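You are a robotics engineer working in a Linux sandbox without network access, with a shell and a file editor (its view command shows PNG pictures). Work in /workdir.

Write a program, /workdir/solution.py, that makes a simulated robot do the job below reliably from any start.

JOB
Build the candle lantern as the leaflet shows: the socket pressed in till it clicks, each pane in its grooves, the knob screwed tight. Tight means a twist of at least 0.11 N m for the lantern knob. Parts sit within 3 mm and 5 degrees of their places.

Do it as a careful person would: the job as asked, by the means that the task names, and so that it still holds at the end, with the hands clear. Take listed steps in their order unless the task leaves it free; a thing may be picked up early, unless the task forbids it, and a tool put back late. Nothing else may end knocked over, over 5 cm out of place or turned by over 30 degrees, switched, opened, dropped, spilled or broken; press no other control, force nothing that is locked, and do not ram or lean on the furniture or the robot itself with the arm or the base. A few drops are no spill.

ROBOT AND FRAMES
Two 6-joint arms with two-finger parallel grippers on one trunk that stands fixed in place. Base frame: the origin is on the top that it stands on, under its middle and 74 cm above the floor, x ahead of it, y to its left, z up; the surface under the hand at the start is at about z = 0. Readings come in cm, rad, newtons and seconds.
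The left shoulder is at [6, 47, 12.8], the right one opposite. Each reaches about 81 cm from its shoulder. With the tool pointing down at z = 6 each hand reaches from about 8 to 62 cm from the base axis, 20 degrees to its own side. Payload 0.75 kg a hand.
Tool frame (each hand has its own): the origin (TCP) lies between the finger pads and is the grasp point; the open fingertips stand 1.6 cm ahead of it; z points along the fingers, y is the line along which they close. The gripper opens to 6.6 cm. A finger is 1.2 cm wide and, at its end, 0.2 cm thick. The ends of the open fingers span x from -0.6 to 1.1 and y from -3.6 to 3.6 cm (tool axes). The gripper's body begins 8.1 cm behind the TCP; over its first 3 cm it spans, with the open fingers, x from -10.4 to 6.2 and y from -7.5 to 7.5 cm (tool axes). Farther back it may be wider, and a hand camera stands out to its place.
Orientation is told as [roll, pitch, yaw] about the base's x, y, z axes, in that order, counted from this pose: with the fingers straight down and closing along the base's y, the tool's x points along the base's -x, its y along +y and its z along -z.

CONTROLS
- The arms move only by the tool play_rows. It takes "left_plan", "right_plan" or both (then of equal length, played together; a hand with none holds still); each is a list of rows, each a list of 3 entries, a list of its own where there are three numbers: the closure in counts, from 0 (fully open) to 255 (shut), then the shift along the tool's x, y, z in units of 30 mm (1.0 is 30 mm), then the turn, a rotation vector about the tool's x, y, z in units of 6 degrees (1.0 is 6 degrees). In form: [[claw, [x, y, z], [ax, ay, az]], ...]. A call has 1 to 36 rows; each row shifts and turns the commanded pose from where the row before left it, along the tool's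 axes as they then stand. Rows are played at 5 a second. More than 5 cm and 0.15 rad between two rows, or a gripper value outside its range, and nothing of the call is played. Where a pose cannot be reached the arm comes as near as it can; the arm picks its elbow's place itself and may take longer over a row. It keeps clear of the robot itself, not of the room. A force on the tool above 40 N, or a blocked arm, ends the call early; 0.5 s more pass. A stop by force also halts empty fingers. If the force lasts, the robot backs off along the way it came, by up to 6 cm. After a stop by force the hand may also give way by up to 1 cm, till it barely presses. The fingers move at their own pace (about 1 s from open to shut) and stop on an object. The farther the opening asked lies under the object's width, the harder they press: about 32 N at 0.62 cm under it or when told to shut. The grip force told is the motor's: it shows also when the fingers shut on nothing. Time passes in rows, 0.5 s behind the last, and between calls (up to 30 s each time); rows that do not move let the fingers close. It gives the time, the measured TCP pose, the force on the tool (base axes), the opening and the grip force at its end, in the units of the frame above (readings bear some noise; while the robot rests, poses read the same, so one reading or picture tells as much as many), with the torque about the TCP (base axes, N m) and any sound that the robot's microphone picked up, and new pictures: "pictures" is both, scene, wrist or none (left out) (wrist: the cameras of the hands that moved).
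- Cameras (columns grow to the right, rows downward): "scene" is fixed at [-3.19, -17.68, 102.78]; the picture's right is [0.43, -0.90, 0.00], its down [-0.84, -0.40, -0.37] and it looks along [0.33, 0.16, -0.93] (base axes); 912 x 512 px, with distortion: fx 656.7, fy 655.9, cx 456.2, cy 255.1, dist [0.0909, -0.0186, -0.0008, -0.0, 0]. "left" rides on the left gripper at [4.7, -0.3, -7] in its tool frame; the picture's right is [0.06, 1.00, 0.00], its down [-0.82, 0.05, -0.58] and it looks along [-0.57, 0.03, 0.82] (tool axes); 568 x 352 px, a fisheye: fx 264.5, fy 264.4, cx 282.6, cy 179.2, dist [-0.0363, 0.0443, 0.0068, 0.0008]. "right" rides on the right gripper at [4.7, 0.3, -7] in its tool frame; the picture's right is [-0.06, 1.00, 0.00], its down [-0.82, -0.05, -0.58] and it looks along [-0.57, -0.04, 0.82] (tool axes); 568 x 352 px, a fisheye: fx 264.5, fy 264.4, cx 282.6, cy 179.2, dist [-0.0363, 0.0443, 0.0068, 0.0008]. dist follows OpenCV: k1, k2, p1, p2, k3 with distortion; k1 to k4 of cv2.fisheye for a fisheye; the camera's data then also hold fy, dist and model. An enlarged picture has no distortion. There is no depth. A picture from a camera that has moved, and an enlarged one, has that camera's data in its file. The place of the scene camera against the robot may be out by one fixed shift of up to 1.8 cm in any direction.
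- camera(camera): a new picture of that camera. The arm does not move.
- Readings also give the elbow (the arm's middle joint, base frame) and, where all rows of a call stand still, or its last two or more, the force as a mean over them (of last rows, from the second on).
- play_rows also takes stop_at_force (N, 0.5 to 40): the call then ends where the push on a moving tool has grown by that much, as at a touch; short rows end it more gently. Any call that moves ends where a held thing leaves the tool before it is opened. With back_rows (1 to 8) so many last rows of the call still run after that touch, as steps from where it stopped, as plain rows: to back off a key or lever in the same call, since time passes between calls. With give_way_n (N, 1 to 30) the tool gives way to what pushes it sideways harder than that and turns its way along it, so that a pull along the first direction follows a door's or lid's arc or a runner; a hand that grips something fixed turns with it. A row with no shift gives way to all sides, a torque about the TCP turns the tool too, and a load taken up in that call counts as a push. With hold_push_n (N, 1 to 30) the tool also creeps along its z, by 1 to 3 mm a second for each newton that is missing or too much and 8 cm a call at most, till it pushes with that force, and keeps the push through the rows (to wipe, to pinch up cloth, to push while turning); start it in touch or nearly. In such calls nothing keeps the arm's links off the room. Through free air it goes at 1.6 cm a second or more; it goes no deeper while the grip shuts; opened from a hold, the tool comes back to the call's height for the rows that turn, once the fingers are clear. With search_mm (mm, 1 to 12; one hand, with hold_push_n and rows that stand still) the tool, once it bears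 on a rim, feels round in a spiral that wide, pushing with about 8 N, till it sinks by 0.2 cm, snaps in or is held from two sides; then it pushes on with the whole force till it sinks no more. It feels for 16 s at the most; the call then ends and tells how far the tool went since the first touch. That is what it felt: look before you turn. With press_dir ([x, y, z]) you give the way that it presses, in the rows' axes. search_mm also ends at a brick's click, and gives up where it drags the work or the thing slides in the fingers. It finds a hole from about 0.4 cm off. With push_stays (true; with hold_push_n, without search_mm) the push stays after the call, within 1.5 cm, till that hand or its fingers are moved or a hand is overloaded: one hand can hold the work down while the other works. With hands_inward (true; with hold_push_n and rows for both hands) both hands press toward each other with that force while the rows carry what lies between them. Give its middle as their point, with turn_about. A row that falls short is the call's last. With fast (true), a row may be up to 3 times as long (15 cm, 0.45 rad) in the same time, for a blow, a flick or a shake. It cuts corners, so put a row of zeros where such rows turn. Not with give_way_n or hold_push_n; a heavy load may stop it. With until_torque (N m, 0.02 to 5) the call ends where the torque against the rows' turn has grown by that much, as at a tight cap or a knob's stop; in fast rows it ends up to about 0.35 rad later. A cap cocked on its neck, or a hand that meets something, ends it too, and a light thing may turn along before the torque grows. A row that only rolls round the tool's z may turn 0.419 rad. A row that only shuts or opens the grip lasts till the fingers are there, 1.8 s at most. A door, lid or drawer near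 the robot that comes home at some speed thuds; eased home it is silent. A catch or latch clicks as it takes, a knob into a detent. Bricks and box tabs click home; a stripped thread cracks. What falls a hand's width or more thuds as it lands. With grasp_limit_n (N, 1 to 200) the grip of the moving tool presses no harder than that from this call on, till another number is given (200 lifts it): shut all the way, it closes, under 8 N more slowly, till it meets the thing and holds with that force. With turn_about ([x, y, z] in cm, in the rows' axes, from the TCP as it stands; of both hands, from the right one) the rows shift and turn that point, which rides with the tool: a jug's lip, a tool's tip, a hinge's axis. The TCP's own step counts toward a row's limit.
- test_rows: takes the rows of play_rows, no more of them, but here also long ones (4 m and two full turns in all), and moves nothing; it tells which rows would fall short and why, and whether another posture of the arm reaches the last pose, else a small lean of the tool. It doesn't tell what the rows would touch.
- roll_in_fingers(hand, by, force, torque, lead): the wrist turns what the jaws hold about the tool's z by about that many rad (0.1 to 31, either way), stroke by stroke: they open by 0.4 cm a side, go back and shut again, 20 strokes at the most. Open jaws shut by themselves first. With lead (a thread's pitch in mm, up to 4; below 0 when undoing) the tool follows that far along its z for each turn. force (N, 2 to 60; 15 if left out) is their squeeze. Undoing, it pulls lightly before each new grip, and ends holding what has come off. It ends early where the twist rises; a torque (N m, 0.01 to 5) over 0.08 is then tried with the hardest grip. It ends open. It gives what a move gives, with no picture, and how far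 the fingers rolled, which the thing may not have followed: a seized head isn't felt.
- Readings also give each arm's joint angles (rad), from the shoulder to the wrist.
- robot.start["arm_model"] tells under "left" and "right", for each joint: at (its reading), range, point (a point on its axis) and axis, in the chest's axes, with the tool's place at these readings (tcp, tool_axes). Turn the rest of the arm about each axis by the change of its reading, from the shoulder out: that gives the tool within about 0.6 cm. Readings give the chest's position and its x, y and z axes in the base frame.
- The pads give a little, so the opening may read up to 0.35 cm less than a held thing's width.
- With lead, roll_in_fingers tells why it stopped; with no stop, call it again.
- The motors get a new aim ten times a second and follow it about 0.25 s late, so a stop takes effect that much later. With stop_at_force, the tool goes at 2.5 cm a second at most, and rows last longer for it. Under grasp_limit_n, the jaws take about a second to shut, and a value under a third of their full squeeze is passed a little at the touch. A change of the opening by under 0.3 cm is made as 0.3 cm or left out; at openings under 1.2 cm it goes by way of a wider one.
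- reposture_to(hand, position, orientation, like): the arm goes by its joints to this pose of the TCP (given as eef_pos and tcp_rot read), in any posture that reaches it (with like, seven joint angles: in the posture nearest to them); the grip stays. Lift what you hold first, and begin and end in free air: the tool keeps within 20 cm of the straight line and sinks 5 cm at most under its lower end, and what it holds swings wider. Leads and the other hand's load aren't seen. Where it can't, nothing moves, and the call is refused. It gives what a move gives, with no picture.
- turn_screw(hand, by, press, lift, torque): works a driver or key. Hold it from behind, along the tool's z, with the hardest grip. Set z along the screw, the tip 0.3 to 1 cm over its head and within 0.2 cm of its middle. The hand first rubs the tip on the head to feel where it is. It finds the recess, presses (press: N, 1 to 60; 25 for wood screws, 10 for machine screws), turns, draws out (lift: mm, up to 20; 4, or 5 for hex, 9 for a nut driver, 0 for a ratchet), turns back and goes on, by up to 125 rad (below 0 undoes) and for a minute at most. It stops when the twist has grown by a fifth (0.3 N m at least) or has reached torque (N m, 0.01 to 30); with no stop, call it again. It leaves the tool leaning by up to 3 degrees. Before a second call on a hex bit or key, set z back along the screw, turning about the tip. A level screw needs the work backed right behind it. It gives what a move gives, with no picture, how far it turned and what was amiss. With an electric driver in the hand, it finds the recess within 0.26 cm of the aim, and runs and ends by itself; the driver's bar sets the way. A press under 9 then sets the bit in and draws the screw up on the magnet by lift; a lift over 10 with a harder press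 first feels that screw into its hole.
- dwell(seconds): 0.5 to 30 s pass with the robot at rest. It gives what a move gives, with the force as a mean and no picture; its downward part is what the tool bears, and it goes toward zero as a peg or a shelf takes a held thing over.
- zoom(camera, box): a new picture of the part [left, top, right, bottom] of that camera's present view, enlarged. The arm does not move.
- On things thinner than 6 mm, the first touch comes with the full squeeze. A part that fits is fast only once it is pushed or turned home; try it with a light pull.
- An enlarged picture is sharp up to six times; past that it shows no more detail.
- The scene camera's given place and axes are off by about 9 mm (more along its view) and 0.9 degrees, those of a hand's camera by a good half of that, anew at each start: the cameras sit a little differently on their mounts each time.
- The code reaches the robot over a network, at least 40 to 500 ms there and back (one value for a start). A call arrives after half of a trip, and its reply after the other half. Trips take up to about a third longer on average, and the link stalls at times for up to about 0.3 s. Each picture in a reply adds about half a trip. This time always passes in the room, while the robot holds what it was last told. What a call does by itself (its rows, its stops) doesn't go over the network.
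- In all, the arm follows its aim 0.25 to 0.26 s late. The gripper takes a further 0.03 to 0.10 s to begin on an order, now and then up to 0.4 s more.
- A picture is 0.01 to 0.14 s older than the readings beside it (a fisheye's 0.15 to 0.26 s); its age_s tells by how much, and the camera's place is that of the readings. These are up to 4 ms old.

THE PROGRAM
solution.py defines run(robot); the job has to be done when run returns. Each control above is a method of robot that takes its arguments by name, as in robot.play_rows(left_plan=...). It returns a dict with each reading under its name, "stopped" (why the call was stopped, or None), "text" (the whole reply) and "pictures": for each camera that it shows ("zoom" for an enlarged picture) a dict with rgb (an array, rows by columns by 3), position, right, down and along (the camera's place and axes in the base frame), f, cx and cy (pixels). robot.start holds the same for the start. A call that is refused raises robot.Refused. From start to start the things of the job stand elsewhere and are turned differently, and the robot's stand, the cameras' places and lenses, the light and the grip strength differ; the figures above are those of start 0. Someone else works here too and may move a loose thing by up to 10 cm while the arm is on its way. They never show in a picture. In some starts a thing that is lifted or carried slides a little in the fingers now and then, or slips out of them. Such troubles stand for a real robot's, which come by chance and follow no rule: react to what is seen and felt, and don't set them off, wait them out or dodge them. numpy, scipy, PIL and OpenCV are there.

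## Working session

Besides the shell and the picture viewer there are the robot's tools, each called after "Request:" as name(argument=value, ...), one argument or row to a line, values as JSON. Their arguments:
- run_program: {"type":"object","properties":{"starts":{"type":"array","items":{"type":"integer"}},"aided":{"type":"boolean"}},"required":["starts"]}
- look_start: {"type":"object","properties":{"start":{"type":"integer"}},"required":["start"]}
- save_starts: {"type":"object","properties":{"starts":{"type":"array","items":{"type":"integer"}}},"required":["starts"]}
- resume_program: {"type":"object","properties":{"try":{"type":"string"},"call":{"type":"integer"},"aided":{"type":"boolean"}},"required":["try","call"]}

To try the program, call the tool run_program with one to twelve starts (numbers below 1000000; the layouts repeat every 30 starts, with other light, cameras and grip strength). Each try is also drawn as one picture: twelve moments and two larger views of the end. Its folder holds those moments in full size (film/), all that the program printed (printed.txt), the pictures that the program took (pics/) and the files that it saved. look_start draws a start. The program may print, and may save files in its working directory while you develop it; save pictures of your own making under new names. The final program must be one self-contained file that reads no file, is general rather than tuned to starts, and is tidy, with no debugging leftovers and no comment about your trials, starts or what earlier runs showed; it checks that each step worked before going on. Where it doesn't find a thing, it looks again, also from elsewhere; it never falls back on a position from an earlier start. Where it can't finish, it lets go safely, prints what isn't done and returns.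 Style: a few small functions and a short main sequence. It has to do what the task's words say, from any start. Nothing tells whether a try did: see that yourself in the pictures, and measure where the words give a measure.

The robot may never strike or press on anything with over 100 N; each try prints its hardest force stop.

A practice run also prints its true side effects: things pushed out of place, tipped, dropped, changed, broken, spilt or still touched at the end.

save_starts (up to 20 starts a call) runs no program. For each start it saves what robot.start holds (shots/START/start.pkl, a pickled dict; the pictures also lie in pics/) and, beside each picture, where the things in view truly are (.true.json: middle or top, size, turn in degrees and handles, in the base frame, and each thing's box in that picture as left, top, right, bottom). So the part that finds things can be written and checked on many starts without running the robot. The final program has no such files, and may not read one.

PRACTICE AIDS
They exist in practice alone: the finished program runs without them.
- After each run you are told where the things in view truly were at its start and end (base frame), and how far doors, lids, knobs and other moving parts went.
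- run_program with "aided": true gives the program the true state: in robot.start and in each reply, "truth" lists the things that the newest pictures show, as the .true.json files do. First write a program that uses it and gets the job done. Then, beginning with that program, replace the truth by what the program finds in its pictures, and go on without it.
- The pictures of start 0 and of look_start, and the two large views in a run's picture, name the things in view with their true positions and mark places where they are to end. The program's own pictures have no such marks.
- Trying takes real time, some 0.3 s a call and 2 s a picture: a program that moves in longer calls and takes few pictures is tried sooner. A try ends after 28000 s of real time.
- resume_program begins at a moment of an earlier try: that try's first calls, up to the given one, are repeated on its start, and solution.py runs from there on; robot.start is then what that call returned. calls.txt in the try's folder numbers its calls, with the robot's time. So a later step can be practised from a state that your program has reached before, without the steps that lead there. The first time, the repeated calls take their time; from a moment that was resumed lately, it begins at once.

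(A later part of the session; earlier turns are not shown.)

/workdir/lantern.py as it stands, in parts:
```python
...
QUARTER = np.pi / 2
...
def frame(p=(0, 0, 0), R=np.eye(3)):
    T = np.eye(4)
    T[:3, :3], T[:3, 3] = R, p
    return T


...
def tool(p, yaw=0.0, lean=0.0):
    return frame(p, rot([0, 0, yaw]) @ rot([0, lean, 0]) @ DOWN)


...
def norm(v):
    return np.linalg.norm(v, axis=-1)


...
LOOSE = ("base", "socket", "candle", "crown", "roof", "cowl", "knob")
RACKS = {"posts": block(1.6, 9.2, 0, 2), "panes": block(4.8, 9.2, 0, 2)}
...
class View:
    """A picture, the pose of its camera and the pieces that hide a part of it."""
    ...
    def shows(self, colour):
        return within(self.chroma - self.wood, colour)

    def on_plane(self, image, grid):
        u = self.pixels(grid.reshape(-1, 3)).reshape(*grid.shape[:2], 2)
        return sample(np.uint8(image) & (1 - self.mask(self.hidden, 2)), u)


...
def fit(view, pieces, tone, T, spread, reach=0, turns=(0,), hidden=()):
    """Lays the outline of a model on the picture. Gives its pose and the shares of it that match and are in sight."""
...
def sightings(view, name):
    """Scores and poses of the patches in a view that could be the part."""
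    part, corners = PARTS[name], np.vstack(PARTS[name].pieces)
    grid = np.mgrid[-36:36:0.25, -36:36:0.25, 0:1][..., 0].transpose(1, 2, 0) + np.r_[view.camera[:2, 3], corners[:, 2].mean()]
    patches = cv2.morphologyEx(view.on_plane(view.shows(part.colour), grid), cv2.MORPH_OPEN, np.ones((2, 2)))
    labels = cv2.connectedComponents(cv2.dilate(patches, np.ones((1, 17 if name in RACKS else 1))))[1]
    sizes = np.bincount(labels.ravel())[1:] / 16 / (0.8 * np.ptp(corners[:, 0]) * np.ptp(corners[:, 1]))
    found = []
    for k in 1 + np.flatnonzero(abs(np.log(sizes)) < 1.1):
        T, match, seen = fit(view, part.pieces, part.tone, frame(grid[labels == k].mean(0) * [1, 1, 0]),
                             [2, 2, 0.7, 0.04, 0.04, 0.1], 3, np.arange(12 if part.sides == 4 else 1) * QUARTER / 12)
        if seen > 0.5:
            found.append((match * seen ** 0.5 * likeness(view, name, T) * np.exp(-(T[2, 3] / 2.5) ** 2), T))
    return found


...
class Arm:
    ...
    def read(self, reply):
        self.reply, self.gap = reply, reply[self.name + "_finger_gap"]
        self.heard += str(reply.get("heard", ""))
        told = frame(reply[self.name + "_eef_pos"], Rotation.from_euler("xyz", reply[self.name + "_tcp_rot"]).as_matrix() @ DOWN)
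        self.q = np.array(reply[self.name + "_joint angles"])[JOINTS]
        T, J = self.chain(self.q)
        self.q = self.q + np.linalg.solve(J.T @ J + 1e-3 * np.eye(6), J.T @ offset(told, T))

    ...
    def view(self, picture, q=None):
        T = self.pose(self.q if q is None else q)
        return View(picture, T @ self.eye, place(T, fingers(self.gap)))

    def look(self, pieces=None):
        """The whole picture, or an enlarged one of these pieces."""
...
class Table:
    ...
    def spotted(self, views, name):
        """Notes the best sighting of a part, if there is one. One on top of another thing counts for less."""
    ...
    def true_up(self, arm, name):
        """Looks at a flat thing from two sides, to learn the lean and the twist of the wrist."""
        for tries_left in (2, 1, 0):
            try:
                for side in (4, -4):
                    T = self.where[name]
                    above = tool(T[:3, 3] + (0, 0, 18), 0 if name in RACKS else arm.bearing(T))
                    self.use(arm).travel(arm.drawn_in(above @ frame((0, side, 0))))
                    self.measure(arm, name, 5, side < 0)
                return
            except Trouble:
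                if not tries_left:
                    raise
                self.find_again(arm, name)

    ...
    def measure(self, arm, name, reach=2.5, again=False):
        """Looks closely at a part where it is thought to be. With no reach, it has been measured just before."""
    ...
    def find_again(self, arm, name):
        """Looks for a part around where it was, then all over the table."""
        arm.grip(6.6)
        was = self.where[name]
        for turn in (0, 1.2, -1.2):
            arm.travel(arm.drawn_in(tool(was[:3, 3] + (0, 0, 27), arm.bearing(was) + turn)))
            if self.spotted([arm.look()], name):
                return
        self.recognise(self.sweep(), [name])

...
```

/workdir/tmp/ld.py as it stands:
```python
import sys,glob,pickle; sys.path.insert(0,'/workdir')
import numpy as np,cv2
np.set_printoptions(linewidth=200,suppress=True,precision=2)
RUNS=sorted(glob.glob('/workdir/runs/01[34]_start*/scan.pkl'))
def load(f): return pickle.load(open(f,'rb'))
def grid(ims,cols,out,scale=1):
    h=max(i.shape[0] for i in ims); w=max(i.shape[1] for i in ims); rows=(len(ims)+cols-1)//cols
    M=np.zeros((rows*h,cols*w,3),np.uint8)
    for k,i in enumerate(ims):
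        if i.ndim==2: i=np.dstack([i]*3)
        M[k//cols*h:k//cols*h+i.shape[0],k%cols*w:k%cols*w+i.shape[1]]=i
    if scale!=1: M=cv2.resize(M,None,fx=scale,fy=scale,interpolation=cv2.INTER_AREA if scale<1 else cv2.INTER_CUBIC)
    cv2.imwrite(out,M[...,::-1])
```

View /workdir/tmp/a.png

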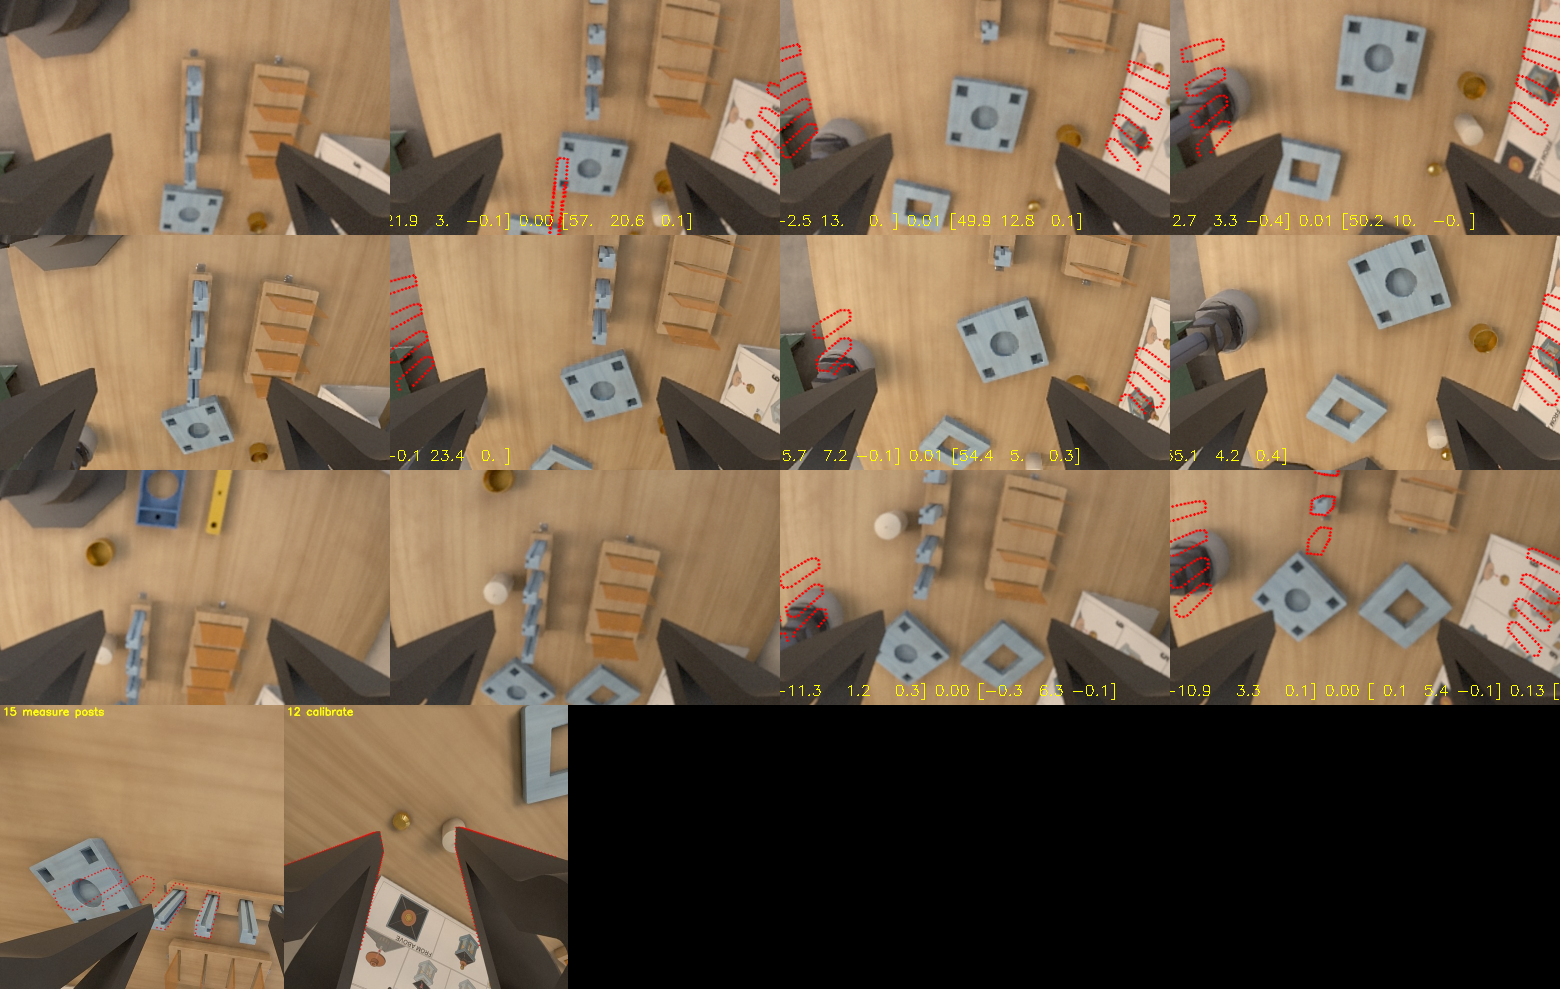

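```bash
cd /workdir && python - <<'E'
s=open('lantern.py').read()
def rep(a,b,n=1):
    global s
    assert s.count(a)==n,(a,s.count(a))
    s=s.replace(a,b)
i=s.index("    patches = cv2.morphologyEx(view.on_plane"); j=s.index("        if seen > 0.5:")
s=s[:i]+'''    shown, size = np.float32(view.on_plane(view.shows(part.colour), grid)), np.int32(4 * np.ptp(corners, axis=0)[1::-1])
    fill = cv2.GaussianBlur(3 * cv2.blur(shown, size) - 3 * cv2.blur(shown, size + 12), (0, 0), 1.5)
    peaks = (fill > 0.2) & (fill == cv2.dilate(fill, np.ones((13, 13))))
    found = []
    for middle in grid[peaks][np.argsort(-fill[peaks])[:5]]:
        T, match, seen = fit(view, part.pieces, part.tone, frame(middle * [1, 1, 0]),
                             [2, 2, 0.7, 0.04, 0.04, 0.1], 3, np.arange(12 if part.sides == 4 else 1) * QUARTER / 12)
'''+s[j:]
rep('''                    above = tool(T[:3, 3] + (0, 0, 18), 0 if''','''                    above = tool(T[:3, 3] + (0, 0, 21), 0 if''')
rep('''                    self.measure(arm, name, 5, side < 0)
''','''                    self.spotted([arm.look()], name)
                    self.measure(arm, name, again=side < 0)
''')
open('lantern.py','w').write(s)
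E
cat > tmp/h3.py <<'E'
from ld import *
import lantern as m, time
from lantern import *
from multiprocessing import Pool
S=pickle.load(open('/workdir/tmp/scans.pkl','rb')); LAY=pickle.load(open('/workdir/tmp/lay.pkl','rb'))
for f in sorted(glob.glob('/workdir/runs/0[3-9]*/survey.pkl')):
    st=int(f.split('start')[1].split('/')[0]); S.append((f[15:17]+':%d'%st,LAY[st%30],f))
names=sys.argv[1].split(',') if len(sys.argv)>1 and sys.argv[1]!='all' else LOOSE+tuple(RACKS)
def one(x):
    s,W,views=x; t=time.time()
    V=[View(*a) for a in (load(views) if isinstance(views,str) else views)]; o=str(s)
    for k in names:
        r=[(a,G,i) for i,v in enumerate(V) for a,G in sightings(v,k)]
        good=[(a,norm(G[:2,3]-W[k]),i) for a,G,i in r if norm(G[:2,3]-W[k])<5.5]; bad=[(a,min(W,key=lambda n:norm(W[n]-G[:2,3])),G) for a,G,i in r if norm(G[:2,3]-W[k])>=5.5]
        g=max(good+[(0,0,0)]); o+=' |%s %.2f'%(k[:4],g[0])+(' v%d e%.1f'%(g[2],g[1]) if k in RACKS else '')
        if bad and max(b[0] for b in bad)>.3:
            b=max(bad,key=lambda b:b[0]); o+=' X%.2f %s'%(b[0],b[1] if norm(W[b[1]]-b[2][:2,3])<8 else b[2][:2,3].round())
    return o+' %.0fs'%(time.time()-t)
with Pool(2) as p:
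    for o in p.imap(one,S[int(sys.argv[2]) if len(sys.argv)>2 else 0:]): print(o)
E
cd tmp; timeout 570 python h3.py
```

```text
35 |base 0.72 |sock 0.82 |cand 0.93 |crow 0.73 |roof 0.63 |cowl 0.99 X0.31 panes |knob 0.74 |post 0.74 v7 e2.6 |pane 0.72 v5 e3.7 X0.36 panes 9s
37 |base 0.80 |sock 0.70 |cand 0.73 |crow 0.74 |roof 0.79 |cowl 0.95 |knob 0.74 X0.42 [35. 31.] |post 0.74 v8 e1.6 |pane 0.72 v4 e3.4 X0.47 panes 10s
50 |base 0.83 |sock 0.69 |cand 0.69 |crow 0.73 |roof 0.83 |cowl 0.93 |knob 0.55 |post 0.76 v7 e1.1 |pane 0.52 v6 e1.2 9s
51 |base 0.80 |sock 0.70 X0.35 panes |cand 0.79 |crow 0.57 |roof 0.78 |cowl 0.98 |knob 0.62 |post 0.80 v8 e2.5 |pane 0.62 v5 e4.5 10s
52 |base 0.82 |sock 0.54 |cand 0.68 |crow 0.83 |roof 0.90 |cowl 0.97 X0.35 [34.  2.] |knob 0.66 |post 0.68 v6 e3.3 |pane 0.79 v5 e3.4 X0.39 panes 10s
54 |base 0.86 |sock 0.73 |cand 0.95 |crow 0.80 |roof 0.75 |cowl 0.48 |knob 0.65 |post 0.76 v6 e1.3 |pane 0.62 v6 e1.5 9s
55 |base 0.87 |sock 0.64 |cand 0.90 |crow 0.67 |roof 0.74 |cowl 0.75 X0.39 [33.  1.] |knob 0.75 X0.31 [32.  4.] |post 0.74 v8 e0.2 |pane 0.77 v7 e0.4 10s
34:61 |base 0.87 |sock 0.77 |cand 0.75 |crow 0.82 |roof 0.68 |cowl 0.85 |knob 0.74 X0.31 panes |post 0.77 v2 e0.3 X0.39 posts |pane 0.78 v0 e1.3 X0.37 panes 12s
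34:62 |base 0.84 |sock 0.75 |cand 0.64 |crow 0.74 |roof 0.86 |cowl 0.94 |knob 0.73 |post 0.65 v0 e0.5 |pane 0.70 v0 e0.4 10s
34:63 |base 0.89 |sock 0.81 |cand 0.97 |crow 0.78 |roof 0.68 |cowl 0.96 |knob 0.66 |post 0.76 v0 e0.6 |pane 0.59 v0 e0.5 10s
34:64 |base 0.84 |sock 0.54 |cand 0.76 |crow 0.60 |roof 0.86 |cowl 0.92 |knob 0.72 X0.32 panes |post 0.76 v1 e0.7 |pane 0.69 v0 e1.1 X0.42 panes 9s
34:65 |base 0.90 |sock 0.76 |cand 0.87 |crow 0.84 |roof 0.74 |cowl 0.94 |knob 0.69 |post 0.76 v0 e0.5 |pane 0.69 v0 e0.6 10s
34:66 |base 0.89 |sock 0.81 |cand 0.73 |crow 0.80 |roof 0.88 |cowl 0.95 |knob 0.62 |post 0.70 v0 e0.4 |pane 0.79 v4 e1.6 10s
34:67 |base 0.90 |sock 0.78 |cand 0.65 |crow 0.82 |roof 0.84 |cowl 0.91 |knob 0.78 X0.30 panes |post 0.76 v2 e0.3 |pane 0.83 v0 e0.6 11s
34:68 |base 0.88 |sock 0.75 |cand 0.92 |crow 0.73 |roof 0.73 |cowl 0.96 |knob 0.67 X0.32 panes |post 0.76 v1 e0.8 |pane 0.80 v0 e0.8 X0.44 panes 11s
36:69 |base 0.86 |sock 0.63 |cand 0.75 |crow 0.85 |roof 0.82 |cowl 0.95 |knob 0.72 |post 0.65 v1 e2.1 |pane 0.66 v0 e2.8 10s
36:70 |base 0.85 |sock 0.52 |cand 0.90 |crow 0.83 |roof 0.60 |cowl 0.83 |knob 0.64 |post 0.74 v0 e1.0 |pane 0.66 v0 e1.1 10s
36:71 |base 0.86 |sock 0.81 |cand 0.73 X0.31 [43. 11.] |crow 0.85 |roof 0.40 |cowl 0.96 |knob 0.65 |post 0.63 v0 e1.0 |pane 0.40 v4 e4.2 12s
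36:72 |base 0.76 X0.32 crown |sock 0.84 |cand 0.72 |crow 0.81 |roof 0.91 |cowl 0.96 X0.32 [34. 11.] |knob 0.68 X0.35 panes |post 0.63 v1 e2.5 X0.37 posts |pane 0.78 v4 e2.9 X0.36 panes 11s
36:73 |base 0.82 |sock 0.81 |cand 0.49 |crow 0.79 |roof 0.86 |cowl 0.91 |knob 0.73 X0.30 panes |post 0.55 v0 e2.1 X0.36 posts |pane 0.65 v4 e2.7 X0.45 panes 11s
36:74 |base 0.83 |sock 0.75 X0.30 [39.  7.] |cand 0.88 |crow 0.77 |roof 0.77 |cowl 0.87 X0.39 [40.  6.] |knob 0.62 X0.34 panes |post 0.79 v1 e0.6 |pane 0.55 v1 e0.0 11s
36:75 |base 0.89 |sock 0.70 |cand 0.90 |crow 0.56 |roof 0.66 |cowl 0.83 |knob 0.73 X0.30 panes |post 0.69 v1 e3.0 |pane 0.73 v4 e1.4 10s
36:76 |base 0.87 |sock 0.85 |cand 0.86 |crow 0.79 |roof 0.57 |cowl 0.96 |knob 0.72 |post 0.79 v0 e0.6 |pane 0.55 v0 e0.6 12s
36:77 |base 0.85 |sock 0.83 X0.31 [40.  8.] |cand 0.87 |crow 0.79 |roof 0.67 |cowl 0.89 |knob 0.75 |post 0.71 v1 e1.4 X0.34 posts |pane 0.74 v4 e2.8 9s
36:78 |base 0.82 |sock 0.69 |cand 0.77 |crow 0.80 |roof 0.89 |cowl 0.93 X0.39 panes |knob 0.66 |post 0.63 v1 e2.2 |pane 0.42 v0 e2.3 11s
36:79 |base 0.82 X0.45 base |sock 0.73 X0.34 [41.  8.] |cand 0.83 X0.34 candle |crow 0.74 |roof 0.88 |cowl 0.62 |knob 0.56 X0.45 socket |post 0.59 v1 e5.1 |pane 0.54 v4 e3.1 11s
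36:80 |base 0.84 |sock 0.70 |cand 0.69 |crow 0.76 |roof 0.82 |cowl 0.87 |knob 0.67 |post 0.73 v1 e1.3 |pane 0.51 v0 e0.8 11s
```

```bash
cd /workdir && cat solution.py && cat devrun.py && wc -l lantern.py
```

```text
import sys; sys.path.insert(0, '/workdir')
from devrun import dev, BREAK
def run(robot):
    BREAK[0] = True
    dev(robot)
"""dev hooks: logs fits, landings; saves overlays"""
import lantern as m, numpy as np, cv2, os, pickle, sys, traceback
np.set_printoptions(precision=2,suppress=True,linewidth=200)
os.makedirs('ov',exist_ok=True); LOG=open('log.txt','w'); N=[0]; CALL=[0]; TIME=[0]
def log(*a): print('%3d %4.0f'%(CALL[0],TIME[0]),*a,file=LOG,flush=True)
class Rb:
    def __init__(s,r): s.r=r; s.start=r.start
    def __getattr__(s,k):
        f=getattr(s.r,k)
        if not callable(f): return f
        def g(**kw):
            r=f(**kw); CALL[0]+=1; TIME[0]=r.get('time',TIME[0])
            if r.get('stopped'): log('STOPPED',k,r['stopped'])
            if k not in('play_rows','zoom','camera') or any(x in kw for x in('hold_push_n','until_torque')): log('TEXT',k,' | '.join(l for l in r['text'].split('\n') if not l.startswith(('left_','right_','chest','time'))))
            else:
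                for l in r['text'].split('\n'):
                    if any(w in l.lower() for w in('sound','click','thud','heard','crack')): log('SOUND',l)
            return r
        return g
_fit=m.fit; _best=m.best_fit
def record(fr,view,pieces,tone,T,spread,a,k,G,match,seen):
    who=fr.f_code.co_name
    N[0]+=1; d=m.offset(G,T); nm=fr.f_locals.get('name','')
    log('fit#%d'%N[0],who,nm,'p',G[:3,3],'d',d[:3],np.degrees(d[3:]),'match %.2f seen %.2f f %.0f'%(match,seen,view.picture['f']))
    im=(255*(view.picture['rgb']/255.)**.65).astype(np.uint8)
    for u in view.outline(m.place(G,pieces),view.mask(view.hidden+list(k.get('hidden',())),4))[1][::2]: cv2.circle(im,tuple((u*8).round().astype(int)),8,(255,0,0),-1,cv2.LINE_AA,3)
    cv2.putText(im,'%d %s %s'%(N[0],who,nm),(5,20),0,.7,(255,255,0),2); cv2.imwrite('ov/%03d.jpg'%N[0],im[...,::-1],[1,92])
    pickle.dump((who,nm,CALL[0],{x:y for x,y in view.picture.items() if x!='rgb'},cv2.imencode('.png',view.picture['rgb'])[1],view.camera,view.hidden,pieces,tone,T,spread,a,k,G),open('ov/%03d.pkl'%N[0],'wb'))
def fit(view,pieces,tone,T,spread,*a,**k):
    r=_fit(view,pieces,tone,T,spread,*a,**k); fr=sys._getframe(1)
    if fr.f_code.co_name not in('sightings','best_fit','<listcomp>'): record(fr,view,pieces,tone,T,spread,a,k,*r)
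    return r
def best_fit(view,pieces,tone,guesses,spread,**k):
    r=_best(view,pieces,tone,guesses,spread,**k); record(sys._getframe(1),view,pieces,tone,guesses[0],spread,(),k,*r); return r
m.fit=fit; m.best_fit=best_fit
def wrapm(cls,name,after):
    f=getattr(cls,name)
    def g(*a,**k):
        c=CALL[0]; r=f(*a,**k); after(r,CALL[0]-c,*a,**k); return r
    setattr(cls,name,g)
wrapm(m.Arm,'land',lambda r,n,s,goal,*a,**k: log(' land',s.name,'n',n,'miss %.3f'%s.misplaced(goal),'dz %.2f'%(s.T[2,3]-goal[2,3])))
wrapm(m.Arm,'grip',lambda r,n,s,gap: gap==0 and log(' grip',s.name,s.gap,s.reply[s.name+'_finger_force'],s.T[:3,3]))
wrapm(m.Arm,'level',lambda r,n,s,T,*a,**k: log(' lean',s.name,np.degrees(s.lean)))
wrapm(m.Arm,'move',lambda r,n,s,goal,*a,**k: k.get('trust',1)==0 and log(' push',s.name,'miss',m.offset(s.T,goal)[:3],'F',s.reply[s.name+'_wrist_force']))
wrapm(m.Table,'recognise',lambda r,n,s,*a: log('where',{k:T[:2,3].round(1).tolist() for k,T in s.where.items()}))
def save(t,tag):
    rb=t.left.robot
    for a in t.arms: a.robot=None
    pickle.dump(t,open('state_%s.pkl'%tag.replace(' ',''),'wb')); log('SAVED',tag,'call',CALL[0])
    for a in t.arms: a.robot=rb
def restore(robot,run,tag):
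    import glob
    t=pickle.load(open(glob.glob('/workdir/runs/%s*/state_%s.pkl'%(run,tag.replace(' ','')))[0],'rb'))
    for a in t.arms: a.robot=robot
    return t

def _chart(r,n,s,shots): pickle.dump([(v.picture,v.camera,v.hidden) for v in (a.view(p,q) for a,p,q in shots)],open('survey.pkl','wb'))
wrapm(m.Table,'chart',_chart)
_ins=m.Table.insert
def insert(s,arm,name,home,entry):
    r=_ins(s,arm,name,home,entry); log('DEPTH' if r else 'MISSED','%.2f'%(arm.T[2,3]-home[2,3]),'off %.2f'%arm.misplaced(home)); return r
m.Table.insert=insert
_inst=m.Table.install
def install(s,name,*a):
    save(s,name); _inst(s,name,*a)
m.Table.install=install
_rec=m.Table.recover
def recover(s,arm,name):
    log('TROUBLE',name,repr(sys.exc_info()[1]),arm.name,arm.T[:3,3],arm.gap); save(s,'trouble%d'%CALL[0]); _rec(s,arm,name)
m.Table.recover=recover
_pick=m.Table.pick
def pick(s,name,arm,hold):
    log('PICK',name,arm.name,s.where[name][:3,3]); _pick(s,name,arm,hold)
m.Table.pick=pick
def dev(robot,main=None):
    import time; t0=time.time(); rb=Rb(robot); rb.Refused=robot.Refused
    try: (main or m.run)(rb)
    except Exception: log(traceback.format_exc()); print(traceback.format_exc()[-600:])
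    log('END real %.0f cpu %.0f'%(time.time()-t0,time.process_time()))
_sink=m.Arm.sink
def sink(s,z):
    T=s.T; t0=np.array(s.reply[s.name+'_torque']); _sink(s,z)
    log(' sink dz %.2f'%(s.T[2,3]-z),'F',s.reply[s.name+'_wrist_force'],'turn',1000*m.rotvec(m.inv(T)@s.T),'tq',(np.array(s.reply[s.name+'_torque'])-t0)@T[:3,:3])
m.Arm.sink=sink
wrapm(m.Table,'lies_flat',lambda r,n,s,arm,name,seat: log('FLAT',name,r))
BREAK=[False]
_screw=m.screw
def screw(arm):
    _screw(arm)
    if BREAK[0]:
        for tq in (.11,.14,.17,.2):
            r=arm.robot.roll_in_fingers(hand=arm.name,by=-.5,force=15,torque=tq,lead=-1); log('BREAK',tq,r['fingers rolled'],r['stopped'])
            if not r['stopped']: break
        for k in range(2): r=arm.robot.roll_in_fingers(hand=arm.name,by=3,force=15,torque=.16,lead=1); log('RETIGHT',r['fingers rolled'],r['stopped'])
        arm.read(r); arm.aim=arm.q
m.screw=screw
993 lantern.py
```

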